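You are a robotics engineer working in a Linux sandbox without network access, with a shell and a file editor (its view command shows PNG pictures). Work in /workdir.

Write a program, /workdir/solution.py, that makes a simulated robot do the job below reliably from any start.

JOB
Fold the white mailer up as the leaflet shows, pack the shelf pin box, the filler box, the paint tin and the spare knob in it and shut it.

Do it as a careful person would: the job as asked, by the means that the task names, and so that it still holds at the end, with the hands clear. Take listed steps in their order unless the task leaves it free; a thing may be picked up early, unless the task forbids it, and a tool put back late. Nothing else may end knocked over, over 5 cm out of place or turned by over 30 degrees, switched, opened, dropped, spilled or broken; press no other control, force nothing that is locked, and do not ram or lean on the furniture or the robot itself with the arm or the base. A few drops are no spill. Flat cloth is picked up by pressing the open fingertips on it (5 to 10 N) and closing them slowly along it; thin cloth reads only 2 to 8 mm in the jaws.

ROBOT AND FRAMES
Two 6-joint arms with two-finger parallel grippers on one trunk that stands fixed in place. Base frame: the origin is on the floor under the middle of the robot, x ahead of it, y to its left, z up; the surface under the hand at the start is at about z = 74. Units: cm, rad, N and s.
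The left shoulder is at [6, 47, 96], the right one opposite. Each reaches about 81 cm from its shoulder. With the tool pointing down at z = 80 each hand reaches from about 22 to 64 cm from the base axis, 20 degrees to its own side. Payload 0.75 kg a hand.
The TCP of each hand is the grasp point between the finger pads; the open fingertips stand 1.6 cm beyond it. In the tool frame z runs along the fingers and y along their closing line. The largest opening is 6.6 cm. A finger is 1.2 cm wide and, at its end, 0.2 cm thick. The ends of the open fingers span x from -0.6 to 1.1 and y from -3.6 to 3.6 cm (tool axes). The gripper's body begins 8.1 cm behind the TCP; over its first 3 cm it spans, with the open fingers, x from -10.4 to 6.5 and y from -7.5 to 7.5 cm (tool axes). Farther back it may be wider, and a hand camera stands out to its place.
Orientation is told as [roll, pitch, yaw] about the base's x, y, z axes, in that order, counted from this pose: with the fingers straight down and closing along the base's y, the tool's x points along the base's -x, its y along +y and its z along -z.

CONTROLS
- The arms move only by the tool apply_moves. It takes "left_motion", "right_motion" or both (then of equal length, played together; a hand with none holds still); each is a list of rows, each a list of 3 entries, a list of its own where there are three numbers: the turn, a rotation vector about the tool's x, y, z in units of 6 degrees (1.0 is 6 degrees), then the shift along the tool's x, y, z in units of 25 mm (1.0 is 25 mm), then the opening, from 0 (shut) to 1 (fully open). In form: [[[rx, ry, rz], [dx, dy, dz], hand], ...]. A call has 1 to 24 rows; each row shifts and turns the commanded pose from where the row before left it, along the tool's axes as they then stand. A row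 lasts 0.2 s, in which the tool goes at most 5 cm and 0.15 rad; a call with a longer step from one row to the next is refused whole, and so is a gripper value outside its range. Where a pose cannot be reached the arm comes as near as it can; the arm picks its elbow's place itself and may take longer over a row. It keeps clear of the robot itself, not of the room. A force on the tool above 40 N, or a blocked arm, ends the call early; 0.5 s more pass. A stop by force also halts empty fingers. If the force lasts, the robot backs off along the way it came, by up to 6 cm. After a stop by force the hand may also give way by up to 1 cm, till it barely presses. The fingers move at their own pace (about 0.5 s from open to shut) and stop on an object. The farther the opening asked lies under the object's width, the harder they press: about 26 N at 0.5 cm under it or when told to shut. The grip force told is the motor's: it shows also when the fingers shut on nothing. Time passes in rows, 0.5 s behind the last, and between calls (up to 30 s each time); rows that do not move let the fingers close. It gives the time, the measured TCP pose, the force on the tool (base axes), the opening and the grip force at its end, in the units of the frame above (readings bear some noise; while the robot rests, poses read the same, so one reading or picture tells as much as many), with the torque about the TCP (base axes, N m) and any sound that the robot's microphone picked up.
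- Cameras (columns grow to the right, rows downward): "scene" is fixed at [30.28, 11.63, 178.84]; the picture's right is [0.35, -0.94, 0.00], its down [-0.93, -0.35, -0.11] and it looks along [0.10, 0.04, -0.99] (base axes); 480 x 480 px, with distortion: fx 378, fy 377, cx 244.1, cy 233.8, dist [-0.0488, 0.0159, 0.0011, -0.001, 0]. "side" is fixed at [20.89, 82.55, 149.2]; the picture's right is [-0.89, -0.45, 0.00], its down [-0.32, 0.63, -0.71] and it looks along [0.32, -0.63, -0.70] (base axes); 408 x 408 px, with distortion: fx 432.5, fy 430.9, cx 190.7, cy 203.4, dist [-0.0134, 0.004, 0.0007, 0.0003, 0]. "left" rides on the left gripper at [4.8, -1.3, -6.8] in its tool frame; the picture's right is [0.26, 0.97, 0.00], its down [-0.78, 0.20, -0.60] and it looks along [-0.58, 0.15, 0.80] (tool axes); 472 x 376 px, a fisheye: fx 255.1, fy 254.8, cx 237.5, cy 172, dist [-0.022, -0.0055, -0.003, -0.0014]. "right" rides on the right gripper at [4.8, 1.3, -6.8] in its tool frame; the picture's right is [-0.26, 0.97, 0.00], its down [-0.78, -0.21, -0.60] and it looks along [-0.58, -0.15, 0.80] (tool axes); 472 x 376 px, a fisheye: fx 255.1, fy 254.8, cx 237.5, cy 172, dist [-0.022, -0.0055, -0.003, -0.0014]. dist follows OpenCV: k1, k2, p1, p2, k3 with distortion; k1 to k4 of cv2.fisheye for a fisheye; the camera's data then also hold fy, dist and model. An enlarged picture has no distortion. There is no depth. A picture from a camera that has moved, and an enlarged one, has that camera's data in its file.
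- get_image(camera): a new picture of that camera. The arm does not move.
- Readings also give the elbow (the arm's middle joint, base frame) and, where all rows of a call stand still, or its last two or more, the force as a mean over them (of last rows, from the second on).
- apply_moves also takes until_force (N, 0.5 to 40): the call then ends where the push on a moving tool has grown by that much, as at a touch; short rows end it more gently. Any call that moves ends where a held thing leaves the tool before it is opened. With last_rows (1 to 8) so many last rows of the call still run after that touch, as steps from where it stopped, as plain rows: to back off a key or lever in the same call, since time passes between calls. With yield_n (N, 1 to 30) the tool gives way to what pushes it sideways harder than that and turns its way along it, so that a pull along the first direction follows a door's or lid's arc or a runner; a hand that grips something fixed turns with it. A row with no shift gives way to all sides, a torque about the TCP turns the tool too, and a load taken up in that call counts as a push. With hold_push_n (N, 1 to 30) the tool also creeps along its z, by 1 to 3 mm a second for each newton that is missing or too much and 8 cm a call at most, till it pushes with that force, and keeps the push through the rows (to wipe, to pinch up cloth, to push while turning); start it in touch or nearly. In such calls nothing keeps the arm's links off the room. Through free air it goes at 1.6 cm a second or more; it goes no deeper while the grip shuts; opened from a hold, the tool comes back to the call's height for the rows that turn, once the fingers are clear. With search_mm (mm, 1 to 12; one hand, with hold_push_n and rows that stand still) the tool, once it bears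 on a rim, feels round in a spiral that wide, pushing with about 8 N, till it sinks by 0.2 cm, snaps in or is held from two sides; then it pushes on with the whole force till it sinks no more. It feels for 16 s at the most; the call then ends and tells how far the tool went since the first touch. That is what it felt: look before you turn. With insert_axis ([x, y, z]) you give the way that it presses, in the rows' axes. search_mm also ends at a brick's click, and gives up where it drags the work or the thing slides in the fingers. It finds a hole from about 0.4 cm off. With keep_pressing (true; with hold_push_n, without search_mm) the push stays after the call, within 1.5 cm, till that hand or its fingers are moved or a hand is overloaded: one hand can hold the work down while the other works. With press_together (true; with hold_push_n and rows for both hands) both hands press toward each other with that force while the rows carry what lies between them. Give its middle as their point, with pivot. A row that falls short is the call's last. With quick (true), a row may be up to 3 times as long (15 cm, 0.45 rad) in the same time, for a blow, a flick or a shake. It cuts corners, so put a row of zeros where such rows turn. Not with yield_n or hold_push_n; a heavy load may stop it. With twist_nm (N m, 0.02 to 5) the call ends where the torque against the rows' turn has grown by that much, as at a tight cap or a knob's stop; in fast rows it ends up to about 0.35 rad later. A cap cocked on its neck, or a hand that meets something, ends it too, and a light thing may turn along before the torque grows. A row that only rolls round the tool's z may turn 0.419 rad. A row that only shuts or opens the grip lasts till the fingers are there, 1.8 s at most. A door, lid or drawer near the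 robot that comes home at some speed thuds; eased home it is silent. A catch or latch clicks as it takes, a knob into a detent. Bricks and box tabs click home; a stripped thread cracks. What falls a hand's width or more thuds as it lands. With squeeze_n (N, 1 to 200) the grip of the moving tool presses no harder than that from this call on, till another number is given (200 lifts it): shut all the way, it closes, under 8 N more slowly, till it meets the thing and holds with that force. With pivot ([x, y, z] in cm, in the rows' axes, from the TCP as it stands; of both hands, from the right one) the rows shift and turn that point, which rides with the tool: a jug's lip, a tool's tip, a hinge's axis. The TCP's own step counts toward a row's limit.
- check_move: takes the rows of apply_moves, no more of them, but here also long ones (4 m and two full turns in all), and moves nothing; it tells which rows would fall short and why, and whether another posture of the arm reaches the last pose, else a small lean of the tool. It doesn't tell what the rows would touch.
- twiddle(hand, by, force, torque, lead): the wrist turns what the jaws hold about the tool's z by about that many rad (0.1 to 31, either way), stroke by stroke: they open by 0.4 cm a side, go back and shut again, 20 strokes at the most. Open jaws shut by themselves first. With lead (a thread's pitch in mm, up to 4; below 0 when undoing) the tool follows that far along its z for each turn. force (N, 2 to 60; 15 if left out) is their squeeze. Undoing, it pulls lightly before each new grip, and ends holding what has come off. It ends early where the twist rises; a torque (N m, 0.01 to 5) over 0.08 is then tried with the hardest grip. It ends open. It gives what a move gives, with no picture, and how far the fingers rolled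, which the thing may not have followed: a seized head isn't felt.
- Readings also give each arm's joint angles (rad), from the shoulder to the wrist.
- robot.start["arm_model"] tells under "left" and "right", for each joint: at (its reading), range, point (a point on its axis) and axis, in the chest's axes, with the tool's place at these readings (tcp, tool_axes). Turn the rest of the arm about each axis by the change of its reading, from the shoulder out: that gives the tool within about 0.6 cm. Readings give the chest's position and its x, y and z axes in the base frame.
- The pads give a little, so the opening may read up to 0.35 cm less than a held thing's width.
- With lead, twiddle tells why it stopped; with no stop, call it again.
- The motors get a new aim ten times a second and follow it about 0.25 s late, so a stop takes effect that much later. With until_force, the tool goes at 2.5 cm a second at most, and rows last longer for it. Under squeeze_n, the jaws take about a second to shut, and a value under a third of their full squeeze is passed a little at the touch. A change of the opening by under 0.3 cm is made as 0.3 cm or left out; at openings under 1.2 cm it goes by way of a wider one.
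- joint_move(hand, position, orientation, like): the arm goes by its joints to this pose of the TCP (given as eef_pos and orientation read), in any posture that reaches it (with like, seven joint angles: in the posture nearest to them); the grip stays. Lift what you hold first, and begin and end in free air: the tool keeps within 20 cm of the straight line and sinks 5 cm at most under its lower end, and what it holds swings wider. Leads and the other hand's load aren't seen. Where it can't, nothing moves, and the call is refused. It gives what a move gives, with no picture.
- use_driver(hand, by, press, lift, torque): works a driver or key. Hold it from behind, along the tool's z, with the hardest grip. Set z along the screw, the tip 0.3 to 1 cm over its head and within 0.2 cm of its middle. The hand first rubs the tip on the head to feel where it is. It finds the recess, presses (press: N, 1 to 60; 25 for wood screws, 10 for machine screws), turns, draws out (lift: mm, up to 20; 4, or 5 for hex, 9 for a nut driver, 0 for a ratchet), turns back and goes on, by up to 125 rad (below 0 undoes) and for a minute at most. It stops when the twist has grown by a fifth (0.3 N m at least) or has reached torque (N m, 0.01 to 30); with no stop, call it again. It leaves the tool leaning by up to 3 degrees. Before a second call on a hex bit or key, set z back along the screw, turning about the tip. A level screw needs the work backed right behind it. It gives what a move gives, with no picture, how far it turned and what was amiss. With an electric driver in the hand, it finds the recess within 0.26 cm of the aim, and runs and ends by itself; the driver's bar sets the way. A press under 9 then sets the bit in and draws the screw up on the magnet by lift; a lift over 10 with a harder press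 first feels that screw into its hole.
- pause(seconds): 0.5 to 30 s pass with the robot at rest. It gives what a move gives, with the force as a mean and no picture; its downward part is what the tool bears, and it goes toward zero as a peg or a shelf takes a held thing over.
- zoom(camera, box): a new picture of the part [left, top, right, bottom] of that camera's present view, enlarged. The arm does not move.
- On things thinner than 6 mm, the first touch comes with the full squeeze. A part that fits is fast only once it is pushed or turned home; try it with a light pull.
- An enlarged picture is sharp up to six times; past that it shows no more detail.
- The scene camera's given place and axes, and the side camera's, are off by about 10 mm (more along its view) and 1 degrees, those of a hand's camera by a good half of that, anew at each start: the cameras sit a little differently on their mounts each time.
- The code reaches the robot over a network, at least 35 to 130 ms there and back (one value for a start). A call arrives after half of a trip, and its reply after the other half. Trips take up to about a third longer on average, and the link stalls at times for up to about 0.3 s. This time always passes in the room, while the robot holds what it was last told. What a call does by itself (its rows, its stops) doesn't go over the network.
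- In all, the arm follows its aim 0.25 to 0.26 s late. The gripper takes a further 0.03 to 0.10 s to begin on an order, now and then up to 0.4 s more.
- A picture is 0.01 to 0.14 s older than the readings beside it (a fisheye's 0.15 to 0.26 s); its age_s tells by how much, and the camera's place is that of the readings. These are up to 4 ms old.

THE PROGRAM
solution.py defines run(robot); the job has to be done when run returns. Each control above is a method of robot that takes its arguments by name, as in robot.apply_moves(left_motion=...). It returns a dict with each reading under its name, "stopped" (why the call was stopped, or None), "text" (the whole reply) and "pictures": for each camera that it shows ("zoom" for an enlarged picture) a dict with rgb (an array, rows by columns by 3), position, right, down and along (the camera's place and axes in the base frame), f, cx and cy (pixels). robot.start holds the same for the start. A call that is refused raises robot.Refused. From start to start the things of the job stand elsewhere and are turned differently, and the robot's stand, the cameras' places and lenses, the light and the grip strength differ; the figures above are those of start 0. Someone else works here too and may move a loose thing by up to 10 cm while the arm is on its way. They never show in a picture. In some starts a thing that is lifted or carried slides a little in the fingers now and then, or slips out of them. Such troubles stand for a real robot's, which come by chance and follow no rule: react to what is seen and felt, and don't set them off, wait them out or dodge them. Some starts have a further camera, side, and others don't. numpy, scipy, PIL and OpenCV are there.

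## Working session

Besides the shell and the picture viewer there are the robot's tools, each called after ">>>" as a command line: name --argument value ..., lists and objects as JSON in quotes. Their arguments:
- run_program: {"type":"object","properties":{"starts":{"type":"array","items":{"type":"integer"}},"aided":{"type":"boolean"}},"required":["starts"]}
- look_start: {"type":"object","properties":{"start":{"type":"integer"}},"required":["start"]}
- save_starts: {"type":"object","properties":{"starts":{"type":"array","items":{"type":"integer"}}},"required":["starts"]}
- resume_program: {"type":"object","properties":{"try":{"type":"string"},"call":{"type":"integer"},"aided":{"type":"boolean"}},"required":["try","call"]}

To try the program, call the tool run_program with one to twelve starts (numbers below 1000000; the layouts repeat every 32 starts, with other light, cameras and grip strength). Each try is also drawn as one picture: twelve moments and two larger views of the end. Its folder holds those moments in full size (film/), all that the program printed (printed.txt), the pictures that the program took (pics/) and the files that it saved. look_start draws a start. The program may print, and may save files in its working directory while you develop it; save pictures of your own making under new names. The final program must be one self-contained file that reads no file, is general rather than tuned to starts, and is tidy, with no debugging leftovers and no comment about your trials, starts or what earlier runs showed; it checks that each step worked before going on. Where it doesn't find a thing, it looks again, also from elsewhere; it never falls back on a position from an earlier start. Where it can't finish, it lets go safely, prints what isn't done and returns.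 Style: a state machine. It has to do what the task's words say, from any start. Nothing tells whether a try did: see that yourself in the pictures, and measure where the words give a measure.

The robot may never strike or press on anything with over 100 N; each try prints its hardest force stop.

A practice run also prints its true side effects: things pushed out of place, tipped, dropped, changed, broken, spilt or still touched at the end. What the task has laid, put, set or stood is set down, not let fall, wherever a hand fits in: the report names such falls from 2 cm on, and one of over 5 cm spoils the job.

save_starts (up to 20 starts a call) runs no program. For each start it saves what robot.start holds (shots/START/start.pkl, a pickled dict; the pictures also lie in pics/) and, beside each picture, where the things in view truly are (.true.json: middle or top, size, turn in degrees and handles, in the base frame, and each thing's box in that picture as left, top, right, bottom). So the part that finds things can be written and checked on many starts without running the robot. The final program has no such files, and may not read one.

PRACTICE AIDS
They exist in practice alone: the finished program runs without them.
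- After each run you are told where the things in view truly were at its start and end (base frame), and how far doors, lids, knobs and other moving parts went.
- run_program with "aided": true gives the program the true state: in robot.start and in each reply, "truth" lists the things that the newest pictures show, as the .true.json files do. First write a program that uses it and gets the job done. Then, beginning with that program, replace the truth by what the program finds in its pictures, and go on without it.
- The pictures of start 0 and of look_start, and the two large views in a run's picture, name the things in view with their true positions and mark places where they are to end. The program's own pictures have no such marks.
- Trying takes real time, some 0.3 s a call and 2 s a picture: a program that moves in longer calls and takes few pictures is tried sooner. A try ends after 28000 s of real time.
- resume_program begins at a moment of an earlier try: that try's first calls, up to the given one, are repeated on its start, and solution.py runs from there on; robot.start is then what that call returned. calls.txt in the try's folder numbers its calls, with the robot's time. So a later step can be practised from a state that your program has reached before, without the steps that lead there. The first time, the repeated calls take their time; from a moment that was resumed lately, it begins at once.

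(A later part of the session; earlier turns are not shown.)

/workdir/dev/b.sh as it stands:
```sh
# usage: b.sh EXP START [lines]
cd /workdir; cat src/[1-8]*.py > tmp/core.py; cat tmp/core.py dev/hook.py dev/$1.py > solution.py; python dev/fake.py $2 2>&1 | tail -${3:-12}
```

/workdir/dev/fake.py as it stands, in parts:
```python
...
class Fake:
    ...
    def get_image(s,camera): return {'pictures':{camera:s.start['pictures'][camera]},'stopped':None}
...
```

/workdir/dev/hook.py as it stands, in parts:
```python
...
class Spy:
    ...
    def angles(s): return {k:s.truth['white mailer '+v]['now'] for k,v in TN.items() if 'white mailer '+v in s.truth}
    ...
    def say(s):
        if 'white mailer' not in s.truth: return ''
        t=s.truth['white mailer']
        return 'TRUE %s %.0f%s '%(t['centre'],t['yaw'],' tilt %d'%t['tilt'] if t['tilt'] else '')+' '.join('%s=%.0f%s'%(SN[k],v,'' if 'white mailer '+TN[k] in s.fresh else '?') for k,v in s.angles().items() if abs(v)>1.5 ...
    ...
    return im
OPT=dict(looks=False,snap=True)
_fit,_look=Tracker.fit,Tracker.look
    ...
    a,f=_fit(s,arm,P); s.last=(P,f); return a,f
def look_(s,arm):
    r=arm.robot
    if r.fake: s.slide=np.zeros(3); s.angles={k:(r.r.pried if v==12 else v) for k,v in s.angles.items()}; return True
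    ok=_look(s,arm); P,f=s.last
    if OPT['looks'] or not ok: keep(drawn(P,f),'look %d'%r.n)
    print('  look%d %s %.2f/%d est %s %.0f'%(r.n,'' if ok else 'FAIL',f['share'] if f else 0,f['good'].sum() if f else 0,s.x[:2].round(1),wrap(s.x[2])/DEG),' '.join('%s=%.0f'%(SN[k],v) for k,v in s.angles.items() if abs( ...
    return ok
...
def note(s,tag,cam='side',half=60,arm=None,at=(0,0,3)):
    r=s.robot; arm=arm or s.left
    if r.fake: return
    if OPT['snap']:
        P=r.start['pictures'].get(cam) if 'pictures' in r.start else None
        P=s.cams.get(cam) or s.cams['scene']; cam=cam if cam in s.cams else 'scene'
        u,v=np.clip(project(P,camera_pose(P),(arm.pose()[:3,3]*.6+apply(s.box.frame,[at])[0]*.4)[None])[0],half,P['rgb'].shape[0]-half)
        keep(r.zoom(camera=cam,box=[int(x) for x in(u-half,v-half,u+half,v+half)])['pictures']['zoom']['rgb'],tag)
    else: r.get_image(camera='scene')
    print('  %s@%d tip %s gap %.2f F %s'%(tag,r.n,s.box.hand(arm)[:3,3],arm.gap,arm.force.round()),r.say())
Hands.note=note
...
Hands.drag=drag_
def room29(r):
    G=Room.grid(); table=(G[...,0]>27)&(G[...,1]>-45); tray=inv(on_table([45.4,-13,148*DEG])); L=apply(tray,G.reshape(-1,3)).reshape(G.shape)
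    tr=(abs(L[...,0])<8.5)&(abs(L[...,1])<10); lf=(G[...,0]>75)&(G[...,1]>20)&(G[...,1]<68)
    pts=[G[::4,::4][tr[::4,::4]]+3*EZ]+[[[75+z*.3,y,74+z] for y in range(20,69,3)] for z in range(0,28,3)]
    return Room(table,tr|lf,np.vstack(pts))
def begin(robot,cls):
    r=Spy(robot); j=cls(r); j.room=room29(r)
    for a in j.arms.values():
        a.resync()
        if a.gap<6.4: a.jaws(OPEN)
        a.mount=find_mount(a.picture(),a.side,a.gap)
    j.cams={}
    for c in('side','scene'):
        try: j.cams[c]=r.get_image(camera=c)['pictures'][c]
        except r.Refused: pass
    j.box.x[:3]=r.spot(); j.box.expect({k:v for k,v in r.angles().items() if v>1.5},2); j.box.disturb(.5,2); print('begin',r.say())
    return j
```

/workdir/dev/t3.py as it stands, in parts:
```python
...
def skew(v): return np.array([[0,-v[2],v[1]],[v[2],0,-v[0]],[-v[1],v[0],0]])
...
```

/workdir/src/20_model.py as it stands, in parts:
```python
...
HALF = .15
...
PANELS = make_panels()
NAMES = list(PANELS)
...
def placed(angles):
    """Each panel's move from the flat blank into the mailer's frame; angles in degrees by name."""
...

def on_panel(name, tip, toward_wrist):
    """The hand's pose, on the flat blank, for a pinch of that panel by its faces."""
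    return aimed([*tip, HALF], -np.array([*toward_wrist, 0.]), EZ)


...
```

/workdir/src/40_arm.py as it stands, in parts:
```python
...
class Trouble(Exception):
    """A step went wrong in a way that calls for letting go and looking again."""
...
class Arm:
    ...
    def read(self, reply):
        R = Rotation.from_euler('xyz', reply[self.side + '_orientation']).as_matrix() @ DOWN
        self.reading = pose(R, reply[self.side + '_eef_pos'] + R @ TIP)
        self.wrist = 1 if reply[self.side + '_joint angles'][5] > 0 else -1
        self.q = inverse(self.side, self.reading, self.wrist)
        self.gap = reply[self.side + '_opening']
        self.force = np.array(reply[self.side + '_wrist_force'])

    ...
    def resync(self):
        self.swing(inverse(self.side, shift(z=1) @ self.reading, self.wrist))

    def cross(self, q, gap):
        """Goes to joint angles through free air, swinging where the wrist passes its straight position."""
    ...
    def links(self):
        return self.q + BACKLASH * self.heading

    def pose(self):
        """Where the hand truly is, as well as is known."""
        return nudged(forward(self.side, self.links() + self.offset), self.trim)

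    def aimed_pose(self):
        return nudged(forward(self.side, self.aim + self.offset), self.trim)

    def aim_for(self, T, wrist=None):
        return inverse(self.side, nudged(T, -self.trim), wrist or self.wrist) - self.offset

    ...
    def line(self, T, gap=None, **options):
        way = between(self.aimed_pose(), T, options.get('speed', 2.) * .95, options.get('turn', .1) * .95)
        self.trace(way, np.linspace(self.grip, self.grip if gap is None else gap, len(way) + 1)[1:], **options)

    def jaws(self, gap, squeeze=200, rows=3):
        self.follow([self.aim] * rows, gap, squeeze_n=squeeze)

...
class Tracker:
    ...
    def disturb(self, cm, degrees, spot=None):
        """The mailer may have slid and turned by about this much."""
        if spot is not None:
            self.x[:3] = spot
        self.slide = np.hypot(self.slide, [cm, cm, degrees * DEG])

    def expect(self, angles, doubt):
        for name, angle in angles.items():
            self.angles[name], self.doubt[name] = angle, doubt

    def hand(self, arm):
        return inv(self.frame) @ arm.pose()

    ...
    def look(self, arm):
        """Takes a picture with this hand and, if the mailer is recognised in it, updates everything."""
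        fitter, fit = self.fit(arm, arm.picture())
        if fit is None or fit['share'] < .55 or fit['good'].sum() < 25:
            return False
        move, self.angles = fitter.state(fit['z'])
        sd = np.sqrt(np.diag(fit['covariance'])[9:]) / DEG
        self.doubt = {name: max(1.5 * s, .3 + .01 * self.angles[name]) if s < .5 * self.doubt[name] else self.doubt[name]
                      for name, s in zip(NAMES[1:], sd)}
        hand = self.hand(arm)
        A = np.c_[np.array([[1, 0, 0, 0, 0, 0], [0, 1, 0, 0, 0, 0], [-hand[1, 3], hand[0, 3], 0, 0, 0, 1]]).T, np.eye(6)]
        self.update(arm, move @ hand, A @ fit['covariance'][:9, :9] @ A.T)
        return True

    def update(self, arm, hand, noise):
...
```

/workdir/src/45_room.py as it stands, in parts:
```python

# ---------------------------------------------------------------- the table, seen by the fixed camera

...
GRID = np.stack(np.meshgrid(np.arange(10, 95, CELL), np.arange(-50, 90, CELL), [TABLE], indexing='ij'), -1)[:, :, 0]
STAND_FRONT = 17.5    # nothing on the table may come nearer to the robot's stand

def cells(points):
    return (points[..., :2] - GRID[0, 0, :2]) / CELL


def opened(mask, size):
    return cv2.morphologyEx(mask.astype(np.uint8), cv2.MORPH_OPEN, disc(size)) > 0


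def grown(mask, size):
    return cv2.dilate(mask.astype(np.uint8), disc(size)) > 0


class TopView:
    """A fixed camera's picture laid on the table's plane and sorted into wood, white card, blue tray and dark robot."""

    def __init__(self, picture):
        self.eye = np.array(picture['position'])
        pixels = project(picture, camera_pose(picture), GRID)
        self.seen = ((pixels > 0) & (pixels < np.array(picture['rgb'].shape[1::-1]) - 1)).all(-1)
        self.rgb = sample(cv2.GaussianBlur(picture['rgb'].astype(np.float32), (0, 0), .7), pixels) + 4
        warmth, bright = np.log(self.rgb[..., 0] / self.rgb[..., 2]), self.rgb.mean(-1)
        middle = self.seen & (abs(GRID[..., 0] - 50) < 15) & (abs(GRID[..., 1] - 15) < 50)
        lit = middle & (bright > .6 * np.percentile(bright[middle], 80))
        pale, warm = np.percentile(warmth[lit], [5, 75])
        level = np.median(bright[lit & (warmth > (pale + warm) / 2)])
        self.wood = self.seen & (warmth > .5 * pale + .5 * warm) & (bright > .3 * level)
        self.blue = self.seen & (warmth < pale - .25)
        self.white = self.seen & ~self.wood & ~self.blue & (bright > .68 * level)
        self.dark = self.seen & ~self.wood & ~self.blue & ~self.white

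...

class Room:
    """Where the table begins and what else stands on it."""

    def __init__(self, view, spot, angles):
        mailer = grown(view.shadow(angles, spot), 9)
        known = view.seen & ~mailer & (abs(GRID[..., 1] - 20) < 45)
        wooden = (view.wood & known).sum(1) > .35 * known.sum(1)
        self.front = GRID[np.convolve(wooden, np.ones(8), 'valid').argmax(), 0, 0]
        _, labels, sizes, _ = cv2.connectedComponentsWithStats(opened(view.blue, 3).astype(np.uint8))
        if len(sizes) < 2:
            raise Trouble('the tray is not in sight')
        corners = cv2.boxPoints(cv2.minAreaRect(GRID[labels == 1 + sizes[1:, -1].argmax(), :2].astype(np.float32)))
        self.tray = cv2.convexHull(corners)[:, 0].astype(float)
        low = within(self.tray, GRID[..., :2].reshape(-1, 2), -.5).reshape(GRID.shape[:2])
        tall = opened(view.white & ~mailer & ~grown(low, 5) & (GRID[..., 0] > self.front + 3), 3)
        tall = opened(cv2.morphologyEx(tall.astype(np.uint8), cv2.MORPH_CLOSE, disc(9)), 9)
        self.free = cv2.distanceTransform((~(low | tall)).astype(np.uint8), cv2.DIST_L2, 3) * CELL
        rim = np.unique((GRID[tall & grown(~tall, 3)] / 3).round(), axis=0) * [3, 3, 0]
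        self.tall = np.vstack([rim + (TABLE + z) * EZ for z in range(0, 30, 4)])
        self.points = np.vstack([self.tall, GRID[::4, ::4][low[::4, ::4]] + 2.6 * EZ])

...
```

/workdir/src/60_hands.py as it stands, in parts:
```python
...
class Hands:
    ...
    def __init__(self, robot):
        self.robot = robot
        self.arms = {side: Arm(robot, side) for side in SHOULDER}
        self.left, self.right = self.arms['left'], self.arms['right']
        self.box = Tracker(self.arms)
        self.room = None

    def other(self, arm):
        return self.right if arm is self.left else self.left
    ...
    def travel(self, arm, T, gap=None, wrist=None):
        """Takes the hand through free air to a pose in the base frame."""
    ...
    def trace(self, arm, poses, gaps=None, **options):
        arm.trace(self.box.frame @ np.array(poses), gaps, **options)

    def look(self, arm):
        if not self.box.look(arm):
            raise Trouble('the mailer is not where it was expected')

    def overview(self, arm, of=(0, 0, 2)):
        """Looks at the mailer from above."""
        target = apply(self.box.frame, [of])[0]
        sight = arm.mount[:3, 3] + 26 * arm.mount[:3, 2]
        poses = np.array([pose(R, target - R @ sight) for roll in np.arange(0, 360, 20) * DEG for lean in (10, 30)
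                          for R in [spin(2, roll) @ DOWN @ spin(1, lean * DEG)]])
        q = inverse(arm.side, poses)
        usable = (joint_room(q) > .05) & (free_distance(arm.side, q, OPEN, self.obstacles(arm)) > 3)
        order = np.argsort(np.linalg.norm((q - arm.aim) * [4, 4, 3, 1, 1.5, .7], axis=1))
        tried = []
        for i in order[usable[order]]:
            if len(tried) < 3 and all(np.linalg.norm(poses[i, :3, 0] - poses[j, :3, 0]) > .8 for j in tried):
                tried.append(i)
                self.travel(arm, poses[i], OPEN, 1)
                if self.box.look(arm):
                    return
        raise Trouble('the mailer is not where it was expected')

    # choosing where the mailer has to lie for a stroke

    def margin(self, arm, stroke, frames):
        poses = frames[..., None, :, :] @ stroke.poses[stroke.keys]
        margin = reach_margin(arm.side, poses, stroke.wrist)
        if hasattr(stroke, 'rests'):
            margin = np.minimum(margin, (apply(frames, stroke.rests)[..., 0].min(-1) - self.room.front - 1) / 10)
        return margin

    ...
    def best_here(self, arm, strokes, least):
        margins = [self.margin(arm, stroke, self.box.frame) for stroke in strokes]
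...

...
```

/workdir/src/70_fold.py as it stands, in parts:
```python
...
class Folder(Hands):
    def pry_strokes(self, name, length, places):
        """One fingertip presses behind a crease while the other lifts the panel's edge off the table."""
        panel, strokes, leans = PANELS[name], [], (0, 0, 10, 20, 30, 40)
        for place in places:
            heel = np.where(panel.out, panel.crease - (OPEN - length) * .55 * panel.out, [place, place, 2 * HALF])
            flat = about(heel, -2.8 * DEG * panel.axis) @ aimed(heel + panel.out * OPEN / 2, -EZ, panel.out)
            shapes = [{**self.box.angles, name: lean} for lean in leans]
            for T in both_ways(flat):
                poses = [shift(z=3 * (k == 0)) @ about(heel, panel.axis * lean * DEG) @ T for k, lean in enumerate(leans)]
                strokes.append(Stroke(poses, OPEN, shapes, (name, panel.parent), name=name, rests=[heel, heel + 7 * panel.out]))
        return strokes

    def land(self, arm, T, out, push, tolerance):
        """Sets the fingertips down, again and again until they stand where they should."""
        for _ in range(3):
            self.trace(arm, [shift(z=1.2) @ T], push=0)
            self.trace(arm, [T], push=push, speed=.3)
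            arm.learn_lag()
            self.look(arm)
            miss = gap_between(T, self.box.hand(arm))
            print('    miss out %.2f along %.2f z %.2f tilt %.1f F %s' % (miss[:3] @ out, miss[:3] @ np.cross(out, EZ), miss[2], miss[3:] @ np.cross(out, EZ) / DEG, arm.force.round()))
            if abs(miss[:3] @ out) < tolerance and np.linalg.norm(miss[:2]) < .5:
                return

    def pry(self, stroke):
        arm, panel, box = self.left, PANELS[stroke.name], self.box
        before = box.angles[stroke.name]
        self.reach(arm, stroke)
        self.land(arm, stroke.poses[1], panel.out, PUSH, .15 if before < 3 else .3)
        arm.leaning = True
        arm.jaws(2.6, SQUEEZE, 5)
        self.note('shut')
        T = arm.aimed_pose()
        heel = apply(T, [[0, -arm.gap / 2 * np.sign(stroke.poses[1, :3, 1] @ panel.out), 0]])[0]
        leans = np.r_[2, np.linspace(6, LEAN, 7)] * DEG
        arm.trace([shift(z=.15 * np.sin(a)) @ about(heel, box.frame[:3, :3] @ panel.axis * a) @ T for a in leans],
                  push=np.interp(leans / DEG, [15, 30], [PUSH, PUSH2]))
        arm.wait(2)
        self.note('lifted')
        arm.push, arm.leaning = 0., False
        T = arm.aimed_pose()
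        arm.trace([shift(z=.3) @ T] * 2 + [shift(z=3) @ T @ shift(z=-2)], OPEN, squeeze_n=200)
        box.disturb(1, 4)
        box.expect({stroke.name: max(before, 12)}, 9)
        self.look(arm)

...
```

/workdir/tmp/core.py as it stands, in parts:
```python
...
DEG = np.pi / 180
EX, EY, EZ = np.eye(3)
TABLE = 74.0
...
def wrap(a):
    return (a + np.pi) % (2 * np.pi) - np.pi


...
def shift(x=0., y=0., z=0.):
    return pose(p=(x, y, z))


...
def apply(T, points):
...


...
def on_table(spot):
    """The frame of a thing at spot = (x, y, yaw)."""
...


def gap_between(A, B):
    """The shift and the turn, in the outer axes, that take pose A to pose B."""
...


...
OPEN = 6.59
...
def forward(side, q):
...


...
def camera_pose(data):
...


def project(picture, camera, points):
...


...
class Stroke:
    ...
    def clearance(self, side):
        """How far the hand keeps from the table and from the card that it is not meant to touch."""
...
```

View /workdir/tmp/a.png

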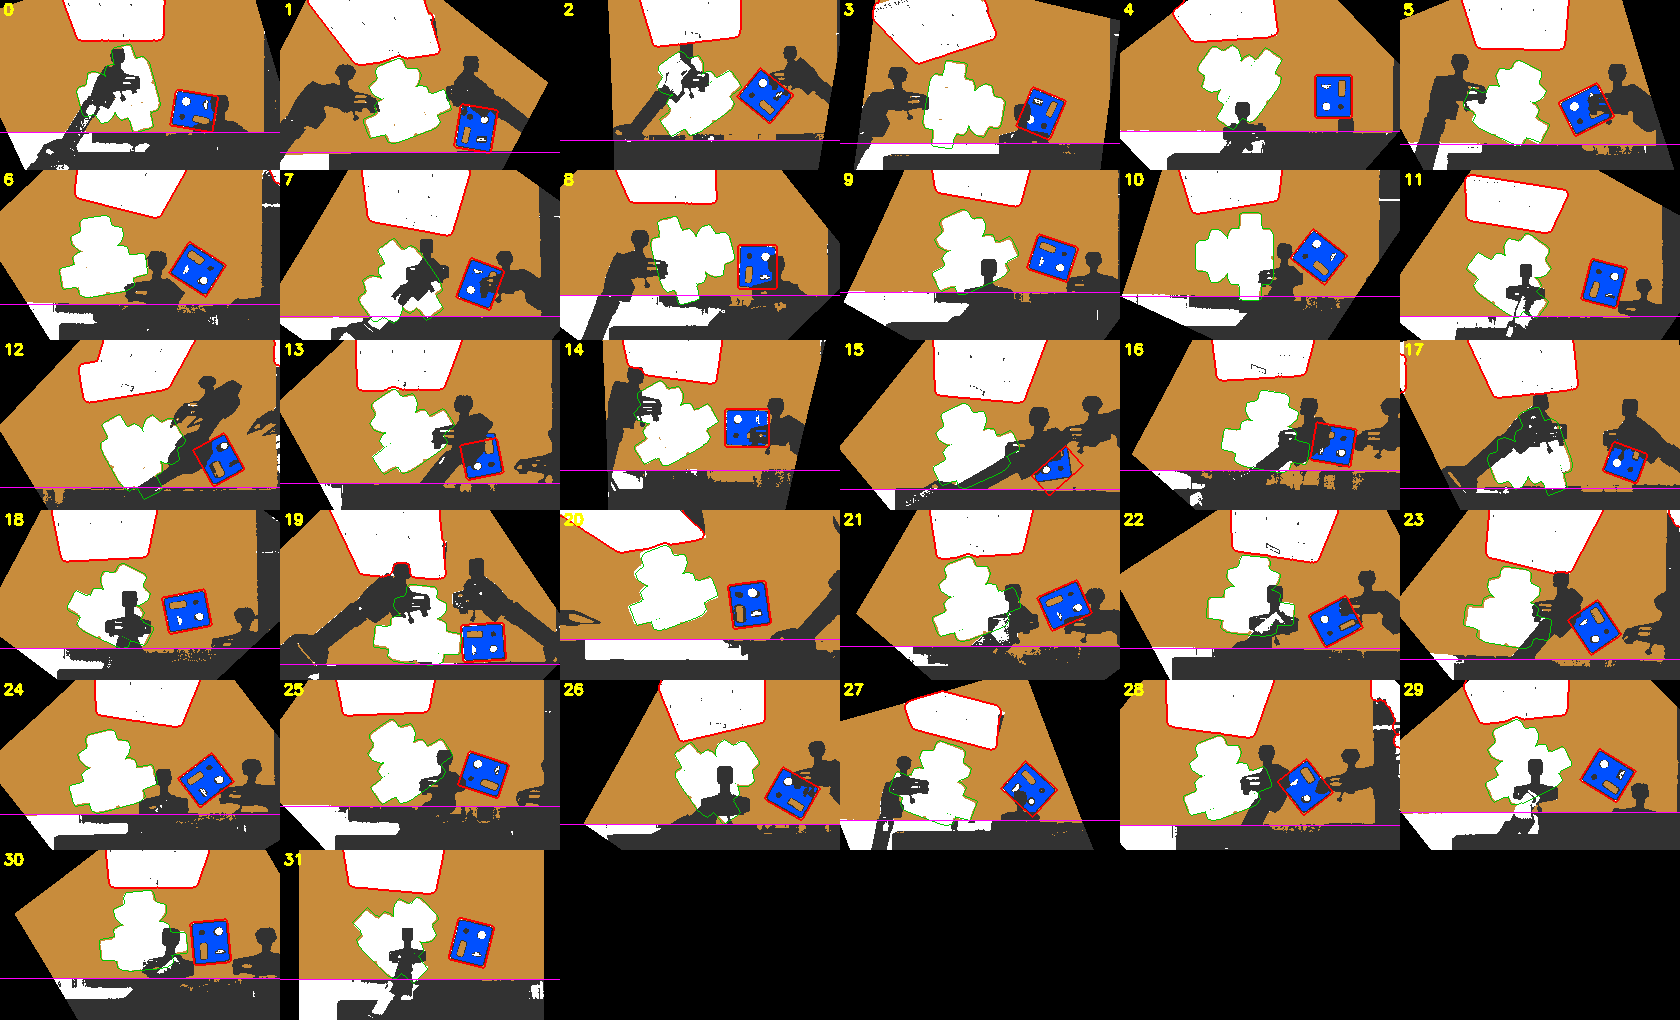

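```bash
cd /workdir && python - <<'EOF'
def sub(f,a,b,c=1):
    s=open(f).read(); assert a in s,(f,a); open(f,'w').write(s.replace(a,b,c))
def cut(f,a,b,new):
    s=open(f).read(); i=s.index(a); j=s.index(b,i); open(f,'w').write(s[:i]+new+s[j:])
R='src/45_room.py'
cut(R,'class TopView:','        self.seen =','''class TopView:
    """A picture laid on the table's plane and sorted into wood, white card and blue tray."""

    def __init__(self, picture, camera):
        self.eye = camera[:3, 3]
        pixels = project(picture, camera, GRID)
''')
cut(R,"        self.dark = ",'class Room:','''
    def cover(self, polygons):
        """The cells that polygons in the base frame hide in this view."""
        mask = np.zeros(GRID.shape[:2], np.uint8)
        for points in polygons:
            points = self.eye + (points - self.eye) * (self.eye[2] - TABLE) / np.maximum(self.eye[2] - points[:, 2:], 3)
            cv2.fillPoly(mask, [(cells(points)[:, ::-1] * 8).round().astype(np.int32)], 1, shift=3)
        return mask > 0

    def find(self, colour, polygons, near, radius, yaws):
        """The spot within the radius where a thing's silhouette fits best, and how well it fits (up to 1)."""
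        evidence = (2. * colour - self.wood - self.white - self.blue).astype(np.float32)
        allowed = np.linalg.norm(GRID[..., :2] - near[:2], axis=-1) < radius
        i, j = cells(np.asarray(near, float)).round().astype(int)
        fits = []
        for yaw in yaws:
            inside = self.cover([apply(on_table([*GRID[i, j, :2], yaw]), polygon) for polygon in polygons])
            border = grown(inside, 11) & ~inside
            kernel = (inside / inside.sum() - border / border.sum()).astype(np.float32) / 2
            score = cv2.filter2D(evidence, -1, kernel, anchor=(int(j), int(i)), borderType=cv2.BORDER_CONSTANT) * allowed
            at = np.unravel_index(score.argmax(), score.shape)
            fits.append((score[at], *GRID[at][:2], yaw))
        return np.array(max(fits)[1:]), max(fits)[0]


''')
cut(R,"        mailer = grown(view.shadow","        known =","        mailer = grown(view.cover([apply(on_table(spot), face) for face in faces(angles)]), 9)\n")
cut(R,"        _, labels, sizes","        tall = opened(view.white","""        self.tray, score = view.find(view.blue, [TRAY], (42, -14), 30, np.arange(0, 180, 5) * DEG)
        if score < .25:
            raise Trouble('the tray is not in sight')
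        low = view.cover([apply(on_table(self.tray), TRAY * [1.05, 1.05, 0])])
""")
sub(R,"STAND_FRONT = 17.5","TRAY = np.array([(-8.5, -10, 1), (8.5, -10, 1), (8.5, 10, 1), (-8.5, 10, 1)])\nSTAND_FRONT = 17.5")
sub(R,"the table, seen by the fixed camera","the table from above")
sub('src/20_model.py','def on_panel(','''def faces(angles):
    return [apply(move, np.insert(panel.outline, 2, HALF, 1)) for move, panel in zip(placed(angles), PANELS.values())]


def on_panel(''')
A='src/40_arm.py'
cut(A,"    def look(self, arm):","        if fit is None",'''    def look(self, arm, wide=False):
        """Takes a picture with this hand and, if the mailer is recognised in it, updates everything."""
        picture = arm.picture()
        if wide:
            view = TopView(picture, arm.pose() @ arm.mount)
            spot, score = view.find(view.white, faces(self.angles), self.spot, 9, self.spot[2] + np.arange(-15, 16, 3) * DEG)
            if score > .25:
                self.x[:3], self.slide = spot, np.array([1, 1, 3 * DEG])
        fitter, fit = self.fit(arm, picture)
''')
H='src/60_hands.py'
sub(H,"                if self.box.look(arm):\n                    return\n","                if self.box.look(arm, wide=self.box.slide[0] > 2):\n                    return\n")
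sub(H,"        self.room = None\n","        self.room = None\n        self.skew = np.zeros(3)    # what the scene camera's places are off by\n")
sub(H,"    # choosing where",'''    def park(self, arm):
        T = forward(arm.side, np.array([1.1 if arm is self.left else -1.1, -.3, 1.9, 0, 1.5, 0]))
        self.travel(arm, T, OPEN, 1)

    def survey(self, near, radius, yaws):
        """Finds the mailer and maps the table, first with the scene camera and then with the left hand's."""
        box, picture = self.box, self.robot.get_image(camera='scene')['pictures']['scene']
        view = TopView(picture, shift(*self.skew) @ camera_pose(picture))
        spot, score = view.find(view.white, faces(box.angles), near, radius, yaws)
        if score < .3:
            raise Trouble('the mailer is not in sight')
        self.room = Room(view, spot, box.angles)
        box.disturb(3, 4, spot)
        self.park(self.right)
        self.overview(self.left)
        self.skew[:2] += box.spot[:2] - spot[:2]
        self.room = Room(TopView(picture, shift(*self.skew) @ camera_pose(picture)), box.spot, box.angles)

    # choosing where''')
F='src/70_fold.py'
cut(F,"    def land(","    def pry(self",'''    def land(self, arm, T, out, push):
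        """Sets the fingertips down, again until they stand where they should."""
        for _ in range(3):
            self.trace(arm, [shift(z=1.2) @ T], push=0)
            self.trace(arm, [T], push=push, speed=.3)
            self.look(arm)
            miss = gap_between(T, self.box.hand(arm))
            print('    miss out %.2f along %.2f z %.2f tilt %.1f F %s' % (miss[:3] @ out, miss[:3] @ np.cross(out, EZ), miss[2], miss[3:] @ np.cross(out, EZ) / DEG, arm.force.round()))
            if abs(miss[:3] @ out) < .35 and np.linalg.norm(miss[:2]) < .9 and miss[2] < .12:
                return
            arm.bias += .6 * wrap(arm.links() - arm.aim_for(self.box.frame @ T))

''')
sub(F,"self.land(arm, stroke.poses[1], panel.out, PUSH, .15 if before < 3 else .3)","self.land(arm, stroke.poses[1], panel.out, PUSH)")
sub(F,"[place, place, 2 * HALF]","[place, place, 2 * HALF + .07]")
K='dev/hook.py'
sub(K,"def look_(s,arm):","def look_(s,arm,wide=False):")
sub(K,"ok=_look(s,arm)","ok=_look(s,arm,wide)")
sub(K,"    print('  look%d","    if OPT['say'] or not ok: print('  look%d")
sub(K,"OPT=dict(looks=False,snap=True)","OPT=dict(looks=False,snap=True,say=True)")
cut(K,"def room29","def begin","")
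sub(K,"; j.room=room29(r)","")
cut(K,"    j.box.x[:3]=r.spot()","    return j","""    j.box.expect({k:v for k,v in r.angles().items() if v>1.5},2); print('begin',r.say())
    if r.fake: j.box.x[:3]=r.spot(); P=j.cams['scene']; v=TopView(P,camera_pose(P)); flat=dict.fromkeys(NAMES[1:],0.); j.room=Room(v,v.find(v.white,faces(flat),np.array([46,28]),32,np.arange(-180,180,5)*DEG)[0],flat); j.park(j.right); j.overview(j.left)
    else: j.survey(np.array([46,28]),32,np.arange(-180,180,5)*DEG)
""")
EOF
cat > dev/e3.py <<'EOF'
PUSH,PUSH2,SQUEEZE,LEAN=9,8,10,38
def run(robot):
    global PUSH,PUSH2,SQUEEZE
    OPT['looks']=True; j=begin(robot,Folder); OPT.update(looks=False,say=False,snap=False); n=int(abs(j.box.spot[1])*10)
    for e in('front ear L','front ear R','back ear L','back ear R'):
        for k in range(3):
            n+=1; SQUEEZE=(6,10,14)[n%3]
            S=[s for s in j.pry_strokes(e,5.05,(7.8*PANELS[e].crease[1]/8,)) if s.clearance('left')>.8]; s=j.best_here(j.left,S,0)
            if s is None: print('skip',e); break
            print('pry',e,'sq',SQUEEZE)
            try: j.pry(s)
            except Trouble as t: print('TROUBLE',t); j.left.jaws(OPEN); j.left.resync(); j.left.line(shift(z=4)@j.left.aimed_pose())
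            print('   rest est %.0f true %.0f'%(j.box.angles[e],j.robot.angles()[e]))
            if j.box.angles[e]>19: break
EOF
sed -i "s/print('  %s@%d tip %s gap %.2f F %s'%(tag,r.n,s.box.hand(arm)\[:3,3\],arm.gap,arm.force.round()),r.say())/print('  %s@%d gap %.2f Fz %.0f'%(tag,r.n,arm.gap,arm.force[2]),r.say())/" dev/hook.py
time sh dev/b.sh e3 29 30 | grep -v miss
```

```text
begin TRUE [46.4, 25.6, 74.1] -66 
pry front ear L sq 14
   rest est 22 true 0
pry front ear R sq 6
   rest est 22 true 0
pry back ear L sq 10
Traceback (most recent call last):
  File "/workdir/dev/fake.py", line 37, in <module>
    os.chdir('/workdir/tmp'); f=Fake(int(sys.argv[1])); runpy.run_path('/workdir/solution.py')['run'](f); print('FAKE ok',f.n,'calls',f.st['time'])
                                                        ~~~~~~~~~~~~~~~~~~~~~~~~~~~~~~~~~~~~~~~~~~~~~^^^
  File "/workdir/solution.py", line 1400, in run
    print('   rest est %.0f true %.0f'%(j.box.angles[e],j.robot.angles()[e]))
                                                        ~~~~~~~~~~~~~~~~^^^
KeyError: 'back ear L'
real	0m1.629s
user	0m1.683s
sys	0m0.148s
```

```bash
cd /workdir && sed -i "s/j.robot.angles()\[e\]/j.robot.angles().get(e,-1)/" dev/e3.py && for n in 29 24 7; do sh dev/b.sh e3 $n 30 | grep -v -e miss -e rest | tr '\n' '|'; echo; done
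```

```text
begin TRUE [46.4, 25.6, 74.1] -66 |pry front ear L sq 14|pry front ear R sq 6|pry back ear L sq 10|skip back ear R|FAKE ok 34 calls 31.99999999999992|
begin TRUE [41.7, 33.4, 74.1] -77 |pry front ear L sq 14|pry front ear R sq 6|pry back ear L sq 10|pry back ear R sq 14|FAKE ok 40 calls 36.79999999999998|
begin TRUE [41.6, 24.2, 74.1] 36 |pry front ear L sq 6|pry front ear R sq 10|pry back ear L sq 14|pry back ear R sq 6|FAKE ok 41 calls 36.39999999999998|
```

>>> run_program --starts '[29,24,7]' --aided true

```text
start 29: the program ran to its end; ended at 114 s after 77 calls; force stops 0; side effects: none; picture: runs/036_start29/film.png
truly, at the start (base frame, cm): white mailer middle [46.4, 25.6, 74.1], turned -66.0 degrees; shelf pin box middle [46.0, -19.1, 75.4], turned 152.0 degrees; white mailer inside top [46.8, 25.8, 74.3], turned -66.0 degrees; filler box middle [39.9, -14.3, 75.3], turned -125.0 degrees; paint tin middle [51.1, -10.9, 75.5], turned 148.0 degrees; spare knob middle [44.9, -6.6, 75.5], turned 148.0 degrees; white mailer front wall middle [38.9, 22.2, 74.1], turned to 0.0 degrees (shut 90.0, open 0.0); white mailer right front ear middle [43.4, 12.3, 74.1], turned to -0.0 degrees (shut 90.0, open 0.0); white mailer right outer wall middle [51.3, 14.9, 74.1], turned to -0.0 degrees (shut 90.0, open 0.0); white mailer left front ear middle [34.5, 32.1, 74.1], turned to -0.0 degrees (shut 90.0, open 0.0); white mailer right wall top middle [52.6, 11.9, 74.1], turned to 0.0 degrees (shut 90.0, open 0.0); white mailer left outer wall middle [41.6, 36.3, 74.1], turned to -0.0 degrees (shut 90.0, open 0.0); white mailer back wall middle [54.0, 29.0, 74.1], turned to -0.0 degrees (shut 90.0, open 0.0); white mailer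 right inner wall middle [53.9, 9.0, 74.1], turned to 0.0 degrees (shut 90.0, open 0.0); white mailer right back ear middle [58.3, 19.1, 74.1], turned to 0.0 degrees (shut 90.0, open 0.0); shallow blue tray middle [45.4, -13.0, 74.7], turned 148.0 degrees
truly, at the end (base frame, cm): white mailer middle [47.6, 24.7, 74.2], turned -62.0 degrees; shelf pin box middle [46.0, -19.1, 75.4], turned 152.0 degrees; filler box middle [39.9, -14.3, 75.3], turned -125.0 degrees; paint tin middle [51.1, -10.9, 75.5], turned 148.0 degrees; spare knob middle [44.9, -6.6, 75.5], turned 148.0 degrees; white mailer left back ear middle [49.8, 38.0, 75.1], turned to 23.1 degrees (shut 90.0, open 0.0); white mailer left outer wall middle [42.0, 35.1, 74.2], turned to 0.1 degrees (shut 90.0, open 0.0); white mailer back wall middle [54.9, 28.6, 74.2], turned to 0.0 degrees (shut 90.0, open 0.0); white mailer left lid wing middle [57.5, 41.1, 74.2], turned to 0.1 degrees (shut 90.0, open 0.0); white mailer left wall top middle [40.5, 37.9, 74.2], turned to 0.0 degrees (shut 90.0, open 0.0); white mailer left inner wall middle [39.0, 40.7, 74.2], turned to 0.0 degrees (shut 90.0, open 0.0); white mailer lid middle [62.1, 32.5, 74.2], turned to 0.1 degrees (shut 90.0, open 0.0); white mailer left front ear middle [35.4, 30.2, 75.3], turned to 28.4 degrees (shut 90.0, open 0.0); white mailer front wall middle [40.3, 20.8, 74.2], turned to -0.0 degrees (shut 90.0, open 0.0); white mailer tuck flap middle [68.9, 36.1, 74.2], turned to -0.0 degrees (shut 90.0, open 0.0); white mailer right back ear middle [59.9, 19.0, 74.2], turned to 0.0 degrees (shut 90.0, open 0.0)
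truly, parts that move: white mailer front wall turns from 90 (shut) to 0 (open) degrees: 0 at the start, 0 to 0 on the way, -0 at the end; white mailer right front ear turns from 90 (shut) to 0 (open) degrees: -0 at the start, -0 to 0.1 on the way, 0.1 at the end; white mailer right outer wall turns from 90 (shut) to 0 (open) degrees: -0 at the start, -0 to -0 on the way, 0 at the end; white mailer left front ear turns from 90 (shut) to 0 (open) degrees: -0 at the start, -0 to 57.2 on the way, 28.4 at the end; white mailer right wall top turns from 90 (shut) to 0 (open) degrees: 0 at the start, 0 to 0 on the way, -0 at the end; white mailer left outer wall turns from 90 (shut) to 0 (open) degrees: -0 at the start, -0 to 0.1 on the way, 0.1 at the end; white mailer back wall turns from 90 (shut) to 0 (open) degrees: -0 at the start, -0 to -0 on the way, 0 at the end; white mailer right inner wall turns from 90 (shut) to 0 (open) degrees: 0 at the start, 0 to 0 on the way, -0 at the end
begin TRUE [46.4, 25.6, 74.1] -66 
  look10  0.91/226 est [46.  25.2] -64  TRUE [46.4, 25.6, 74.1] -66 
pry front ear L sq 10
    miss out 0.70 along -0.45 z 0.03 tilt 0.5 F [-8.  4. 32.]
    miss out -0.20 along 0.48 z 0.03 tilt 0.1 F [-1.  1. 18.]
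  shut@20 gap 5.94 Fz 20 TRUE [46.4, 25.8, 74.2] -66 
  lifted@23 gap 4.69 Fz 16 TRUE [46.6, 25.8, 74.2] -65 feL=38
   rest est 16 true 16
pry front ear L sq 14
    miss out 0.05 along -0.38 z 0.02 tilt 0.2 F [-2.  1. 22.]
  shut@32 gap 5.20 Fz 20 TRUE [46.8, 25.6, 74.2] -65 feL=17
  lifted@35 gap 4.07 Fz 15 TRUE [46.9, 25.6, 74.2] -64 feL=57
   rest est 28 true 28
pry front ear R sq 6
    miss out 0.30 along 0.21 z 0.01 tilt 0.5 F [ 0.  1. 13.]
  shut@44 gap 5.55 Fz 15 TRUE [47.1, 25.2, 74.2] -63 feL=28
  lifted@47 gap 2.58 Fz 2 TRUE [47.3, 24.3, 74.2] -61 feL=28
   rest est 0 true 0
skip front ear R
pry back ear L sq 14
    miss out -0.01 along -0.13 z 0.14 tilt -0.5 F [-3. -0. 16.]
    miss out 0.33 along 0.04 z 0.09 tilt 0.5 F [-3.  3. 15.]
  shut@60 gap 5.22 Fz 14 TRUE [47.2, 25.0, 74.2] -63 feL=28
  lifted@63 gap 4.67 Fz 14 TRUE [47.3, 24.9, 74.2] -62 feL=28 beL=37
   rest est 16 true 16
pry back ear L sq 6
    miss out 0.14 along -0.84 z 0.08 tilt 0.1 F [-10.   3.  21.]
  shut@72 gap 6.33 Fz 24 TRUE [47.4, 24.8, 74.2] -62 feL=28 beL=16
  lifted@75 gap 4.96 Fz 15 TRUE [47.5, 24.8, 74.2] -62 feL=28 beL=48
   rest est 24 true 23
skip back ear R

start 24: the program ran to its end; ended at 180 s after 143 calls; force stops 0; side effects: none; picture: runs/036_start24/film.png
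truly, at the start (base frame, cm): white mailer middle [41.7, 33.4, 74.1], turned -77.0 degrees; shelf pin box middle [37.6, -11.2, 75.4], turned 40.0 degrees; white mailer inside top [42.1, 33.5, 74.3], turned -77.0 degrees; filler box middle [44.3, -7.3, 75.3], turned 123.0 degrees; paint tin middle [43.3, -19.0, 75.5], turned 36.0 degrees; spare knob middle [49.6, -14.9, 75.5], turned 36.0 degrees; shallow blue tray middle [43.4, -12.9, 74.7], turned 36.0 degrees; white mailer right front ear middle [36.1, 21.0, 74.1], turned to -0.0 degrees (shut 90.0, open 0.0); white mailer right wall top middle [45.0, 18.8, 74.1], turned to 0.0 degrees (shut 90.0, open 0.0); white mailer right outer wall middle [44.3, 21.9, 74.1], turned to -0.0 degrees (shut 90.0, open 0.0); white mailer right inner wall middle [45.7, 15.7, 74.1], turned to 0.0 degrees (shut 90.0, open 0.0); white mailer front wall middle [33.6, 31.6, 74.1], turned to 0.0 degrees (shut 90.0, open 0.0); white mailer right back ear middle [52.0, 24.6, 74.1], turned to 0.0 degrees (shut 90.0, open 0.0); white mailer left front ear middle [31.4, 42.2, 74.1], turned to -0.0 degrees (shut 90.0, open 0.0); white mailer back wall middle [49.8, 35.2, 74.1], turned to -0.0 degrees (shut 90.0, open 0.0); white mailer left outer wall middle [39.1, 44.9, 74.1], turned to -0.0 degrees (shut 90.0, open 0.0)
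truly, at the end (base frame, cm): white mailer middle [44.7, 35.9, 74.2], turned -85.0 degrees; shelf pin box middle [37.6, -11.2, 75.4], turned 40.0 degrees; white mailer inside top [45.1, 35.9, 74.3], turned -85.0 degrees; filler box middle [44.3, -7.3, 75.3], turned 123.0 degrees; paint tin middle [43.3, -19.0, 75.5], turned 36.0 degrees; spare knob middle [49.6, -14.9, 75.5], turned 36.0 degrees; white mailer right back ear middle [53.7, 25.9, 75.1], turned to 23.6 degrees (shut 90.0, open 0.0); white mailer back wall middle [53.0, 36.5, 74.1], turned to -0.0 degrees (shut 90.0, open 0.0); white mailer right lid wing middle [61.9, 27.4, 74.2], turned to 0.0 degrees (shut 90.0, open 0.0); white mailer right outer wall middle [45.6, 24.1, 74.2], turned to 0.0 degrees (shut 90.0, open 0.0); white mailer right wall top middle [45.9, 20.9, 74.2], turned to -0.0 degrees (shut 90.0, open 0.0); white mailer lid middle [61.1, 37.2, 74.2], turned to 0.0 degrees (shut 90.0, open 0.0); white mailer right inner wall middle [46.1, 17.8, 74.2], turned to 0.0 degrees (shut 90.0, open 0.0); white mailer right front ear middle [37.4, 24.5, 75.0], turned to 21.6 degrees (shut 90.0, open 0.0); white mailer tuck flap middle [68.8, 37.8, 74.2], turned to 0.0 degrees (shut 90.0, open 0.0); white mailer front wall middle [36.5, 35.2, 74.2], turned to 0.0 degrees (shut 90.0, open 0.0)
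truly, parts that move: white mailer right front ear turns from 90 (shut) to 0 (open) degrees: -0 at the start, -0 to 46.6 on the way, 21.6 at the end; white mailer right wall top turns from 90 (shut) to 0 (open) degrees: 0 at the start, 0 to 0 on the way, -0 at the end; white mailer right outer wall turns from 90 (shut) to 0 (open) degrees: -0 at the start, -0 to -0 on the way, 0 at the end; white mailer right inner wall turns from 90 (shut) to 0 (open) degrees: 0 at the start, 0 to 0 on the way, 0 at the end; white mailer front wall turns from 90 (shut) to 0 (open) degrees: 0 at the start, 0 to 0 on the way, 0 at the end; white mailer right back ear turns from 90 (shut) to 0 (open) degrees: 0 at the start, -0.2 to 49.1 on the way, 23.6 at the end; white mailer left front ear turns from 90 (shut) to 0 (open) degrees: -0 at the start, -0 to 56.5 on the way, 28.2 at the end; white mailer back wall turns from 90 (shut) to 0 (open) degrees: -0 at the start, -0 to -0 on the way, -0 at the end
t est 0 true 0
pry front ear L sq 10
    miss out -0.02 along -0.55 z 0.06 tilt -0.2 F [-3.  2. 23.]
  shut@29 gap 5.54 Fz 25 TRUE [41.5, 33.8, 74.2] -78 
  lifted@32 gap 5.04 Fz 19 TRUE [41.7, 34.0, 74.2] -77 feL=40
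   rest est 18 true 18
pry front ear L sq 14
    miss out 0.09 along -0.75 z 0.03 tilt 0.4 F [-5.  3. 29.]
  shut@42 gap 5.31 Fz 25 TRUE [41.8, 33.8, 74.2] -76 feL=18
  lifted@45 gap 4.33 Fz 20 TRUE [42.0, 33.9, 74.2] -75 feL=56
   rest est 29 true 28
pry front ear R sq 6
    miss out 0.41 along -0.05 z 0.04 tilt 0.8 F [ 0. -2. 17.]
    miss out -0.62 along 0.33 z 0.08 tilt -0.8 F [-4.  5. 23.]
    miss out 0.37 along -0.16 z 0.03 tilt 0.7 F [-1.  1. 16.]
  shut@60 gap 5.49 Fz 17 TRUE [42.2, 33.7, 74.2] -74 feL=28
  lifted@63 gap 2.76 Fz 5 TRUE [42.6, 33.4, 74.2] -77 feL=28 feR=9
   rest est 9 true 9
pry front ear R sq 10
    miss out -0.64 along -0.04 z 0.10 tilt -1.2 F [-5.  5. 21.]
    miss out 0.70 along 0.27 z 0.02 tilt 0.7 F [ 1. -1. 17.]
    miss out -0.68 along -0.16 z 0.07 tilt -0.6 F [-4.  1. 21.]
  shut@78 gap 5.67 Fz 21 TRUE [42.5, 34.0, 74.2] -78 feL=28 feR=9
  lifted@81 gap 4.61 Fz 12 TRUE [42.7, 34.0, 74.2] -81 feL=28 feR=47
   rest est 20 true 22
pry back ear L sq 14
    miss out 0.84 along 0.08 z 0.13 tilt 0.6 F [-5.  1. 16.]
    miss out -0.93 along -0.60 z 0.33 tilt 0.2 F [-3. -1. 23.]
    miss out 0.27 along 0.06 z 0.09 tilt -0.2 F [-5. -0. 22.]
  shut@96 gap 5.46 Fz 18 TRUE [43.0, 34.9, 74.2] -82 feL=28 feR=22?
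  lifted@99 gap 4.65 Fz 17 TRUE [43.4, 34.6, 74.2] -80 feL=28 beL=36 feR=22?
   rest est 15 true 15
pry back ear L sq 6
    miss out 0.05 along -0.53 z 0.10 tilt -0.8 F [-7. -0. 21.]
  shut@108 gap 4.70 Fz 23 TRUE [43.6, 34.9, 74.2] -80 feL=28 beL=9 feR=22?
  lifted@111 gap 4.68 Fz 22 TRUE [43.9, 34.7, 74.2] -78 feL=28 beL=45 feR=22?
   rest est 21 true 21
pry back ear R sq 10
    miss out 0.91 along 0.50 z 0.06 tilt 1.1 F [-6.  3. 15.]
    miss out -1.15 along -0.35 z 0.40 tilt -0.7 F [-11.   5.  22.]
    miss out 0.62 along 0.25 z 0.05 tilt 0.6 F [-1.  2. 17.]
  shut@126 gap 5.19 Fz 18 TRUE [44.3, 33.9, 74.2] -79 feL=28? beL=21? feR=22
  lifted@129 gap 4.70 Fz 13 TRUE [44.7, 34.3, 74.2] -82 feL=28? beL=21? feR=22 beR=36
   rest est 15 true 15
pry back ear R sq 14
    miss out 0.05 along 0.06 z 0.10 tilt -0.4 F [-5.  4. 15.]
  shut@138 gap 4.61 Fz 13 TRUE [44.4, 34.7, 74.2] -82 feL=28? beL=21? feR=22 beR=12
  lifted@141 gap 4.54 Fz 13 TRUE [45.0, 35.2, 74.2] -86 feL=28? beL=21? feR=22 beR=49
   rest est 23 true 24

start 7: the program ran to its end; ended at 170 s after 141 calls; force stops 2, the hardest at 45 N; side effects: none; picture: runs/036_start7/film.png
truly, at the start (base frame, cm): white mailer middle [41.6, 24.2, 74.1], turned 36.0 degrees; shelf pin box middle [44.5, -9.5, 75.4], turned -107.0 degrees; white mailer inside top [41.3, 24.6, 74.3], turned 36.0 degrees; filler box middle [40.9, -16.4, 75.3], turned -24.0 degrees; paint tin middle [35.5, -6.0, 75.5], turned -111.0 degrees; spare knob middle [32.4, -12.8, 75.5], turned -111.0 degrees; shallow blue tray middle [38.6, -11.2, 74.7], turned -111.0 degrees; white mailer left outer wall middle [32.1, 17.3, 74.1], turned to -0.0 degrees (shut 90.0, open 0.0); white mailer left front ear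 middle [37.7, 11.2, 74.1], turned to -0.0 degrees (shut 90.0, open 0.0); white mailer front wall middle [46.5, 17.6, 74.1], turned to 0.0 degrees (shut 90.0, open 0.0); white mailer left wall top middle [29.5, 15.4, 74.1], turned to 0.0 degrees (shut 90.0, open 0.0); white mailer left inner wall middle [26.9, 13.5, 74.1], turned to 0.0 degrees (shut 90.0, open 0.0); white mailer left back ear middle [28.0, 24.4, 74.1], turned to 0.0 degrees (shut 90.0, open 0.0); white mailer back wall middle [36.7, 30.9, 74.1], turned to -0.0 degrees (shut 90.0, open 0.0); white mailer right front ear middle [55.2, 24.1, 74.1], turned to -0.0 degrees (shut 90.0, open 0.0); white mailer right outer wall middle [51.0, 31.2, 74.1], turned to -0.0 degrees (shut 90.0, open 0.0)
truly, at the end (base frame, cm): white mailer middle [43.1, 20.2, 74.2], turned 36.0 degrees; shelf pin box middle [44.5, -9.5, 75.4], turned -107.0 degrees; white mailer inside top [42.9, 20.5, 74.3], turned 36.0 degrees; filler box middle [40.9, -16.4, 75.3], turned -24.0 degrees; paint tin middle [35.5, -6.0, 75.5], turned -111.0 degrees; spare knob middle [32.4, -12.8, 75.5], turned -111.0 degrees; white mailer right back ear middle [47.0, 33.0, 75.2], turned to 26.6 degrees (shut 90.0, open 0.0); white mailer right outer wall middle [52.7, 27.0, 74.2], turned to 0.1 degrees (shut 90.0, open 0.0); white mailer back wall middle [38.3, 26.9, 74.1], turned to -0.0 degrees (shut 90.0, open 0.0); white mailer right lid wing middle [41.5, 39.3, 74.2], turned to 0.1 degrees (shut 90.0, open 0.0); white mailer right wall top middle [55.3, 28.9, 74.2], turned to -0.0 degrees (shut 90.0, open 0.0); white mailer right inner wall middle [57.9, 30.8, 74.2], turned to 0.0 degrees (shut 90.0, open 0.0); white mailer lid middle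 [33.5, 33.5, 74.1], turned to 0.0 degrees (shut 90.0, open 0.0); white mailer right front ear middle [56.7, 19.8, 74.7], turned to 14.4 degrees (shut 90.0, open 0.0); white mailer front wall middle [48.0, 13.5, 74.2], turned to -0.0 degrees (shut 90.0, open 0.0); white mailer tuck flap middle [29.0, 39.8, 74.2], turned to 0.0 degrees (shut 90.0, open 0.0)
truly, parts that move: white mailer left outer wall turns from 90 (shut) to 0 (open) degrees: -0 at the start, -0 to 0.1 on the way, 0 at the end; white mailer left front ear turns from 90 (shut) to 0 (open) degrees: -0 at the start, -0 to 49.6 on the way, 23.5 at the end; white mailer front wall turns from 90 (shut) to 0 (open) degrees: 0 at the start, 0 to 0 on the way, -0 at the end; white mailer left wall top turns from 90 (shut) to 0 (open) degrees: 0 at the start, 0 to 0 on the way, -0 at the end; white mailer left inner wall turns from 90 (shut) to 0 (open) degrees: 0 at the start, 0 to 0 on the way, -0 at the end; white mailer left back ear turns from 90 (shut) to 0 (open) degrees: 0 at the start, 0 to 40.9 on the way, 18.7 at the end; white mailer back wall turns from 90 (shut) to 0 (open) degrees: -0 at the start, -0 to -0 on the way, -0 at the end; white mailer right front ear turns from 90 (shut) to 0 (open) degrees: -0 at the start, -0.1 to 35.6 on the way, 14.4 at the end
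st est 14 true 15
pry front ear L sq 10
    miss out 0.23 along 0.48 z 0.02 tilt 0.0 F [-6.  9. 20.]
  shut@41 gap 4.63 Fz 20 TRUE [42.4, 24.1, 74.2] 34 feL=13
  lifted@44 gap 4.51 Fz 19 TRUE [42.7, 24.0, 74.2] 32 feL=50
   rest est 22 true 24
pry front ear R sq 14
    miss out 0.66 along -0.53 z 0.03 tilt 0.3 F [-0.  1. 13.]
    miss out -1.22 along 0.20 z 0.33 tilt -0.1 F [ 1.  0. 18.]
    miss out 0.87 along -0.29 z 0.04 tilt -0.3 F [ 3. -2. 14.]
  shut@59 gap 4.42 Fz 13 TRUE [43.4, 24.0, 74.2] 33 feL=24
  lifted@62 gap 4.38 Fz 16 TRUE [43.5, 23.3, 74.2] 36 feL=24 feR=36
   rest est 14 true 14
skip front ear R
pry back ear L sq 10
    miss out 0.49 along 1.14 z 0.06 tilt 0.5 F [-4.  5. 17.]
    miss out -0.48 along -0.65 z 0.07 tilt -0.2 F [-2.  3. 10.]
    miss out 0.53 along 0.46 z 0.03 tilt 0.4 F [-3.  3. 15.]
  shut@77 gap 5.59 Fz 18 TRUE [42.9, 22.9, 74.2] 36 feL=24 feR=14?
  lifted@80 gap 4.71 Fz 17 TRUE [42.9, 22.6, 74.2] 34 feL=24 beL=37 feR=14?
   rest est 16 true 16
pry back ear L sq 14
    miss out 0.06 along 0.76 z 0.15 tilt -1.1 F [-7. 10. 35.]
    miss out -0.46 along -0.38 z 0.01 tilt 0.5 F [-5.  2. 22.]
    miss out 0.54 along 0.54 z 0.03 tilt 0.5 F [-4.  4. 31.]
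  shut@96 gap 5.56 Fz 35 TRUE [42.9, 22.4, 74.2] 33 feL=24 beL=16 feR=14?
TROUBLE stopped in row 2 (left hand): the force on the tool passed its limit at 43 N (the readings are from after the stop); the commanded pose is now the measured one
   rest est 16 true 17
pry back ear L sq 6
    miss out 0.23 along 0.65 z 0.09 tilt -0.3 F [-5.  9. 33.]
  shut@107 gap 5.17 Fz 34 TRUE [42.5, 22.0, 74.2] 33 feL=24 beL=10 feR=14?
  lifted@110 gap 4.72 Fz 27 TRUE [42.5, 21.7, 74.2] 32 feL=24 beL=41 feR=14?
TROUBLE stopped in row 2 (left hand): the force on the tool passed its limit at 45 N (the readings are from after the stop); the commanded pose is now the measured one
   rest est 17 true 19
pry back ear R sq 10
    miss out -0.09 along 0.14 z 0.01 tilt 0.5 F [-8.  4. 18.]
  shut@121 gap 5.94 Fz 20 TRUE [43.2, 21.7, 74.2] 32 feL=24? beL=19? feR=14
  lifted@124 gap 4.63 Fz 9 TRUE [43.7, 21.4, 74.2] 34 feL=24? beL=19? feR=14 beR=36
   rest est 16 true 15
pry back ear R sq 14
    miss out -0.44 along -0.01 z 0.09 tilt -1.4 F [-2. -0. 21.]
    miss out -0.14 along -0.47 z -0.01 tilt 0.2 F [-10.   5.  21.]
  shut@136 gap 5.61 Fz 21 TRUE [43.3, 21.0, 74.2] 34 feL=24? beL=19? feR=14 beR=15
  lifted@139 gap 4.32 Fz 14 TRUE [43.5, 20.7, 74.2] 36 feL=24? beL=19? feR=14 beR=54
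   rest est 26 true 27
```

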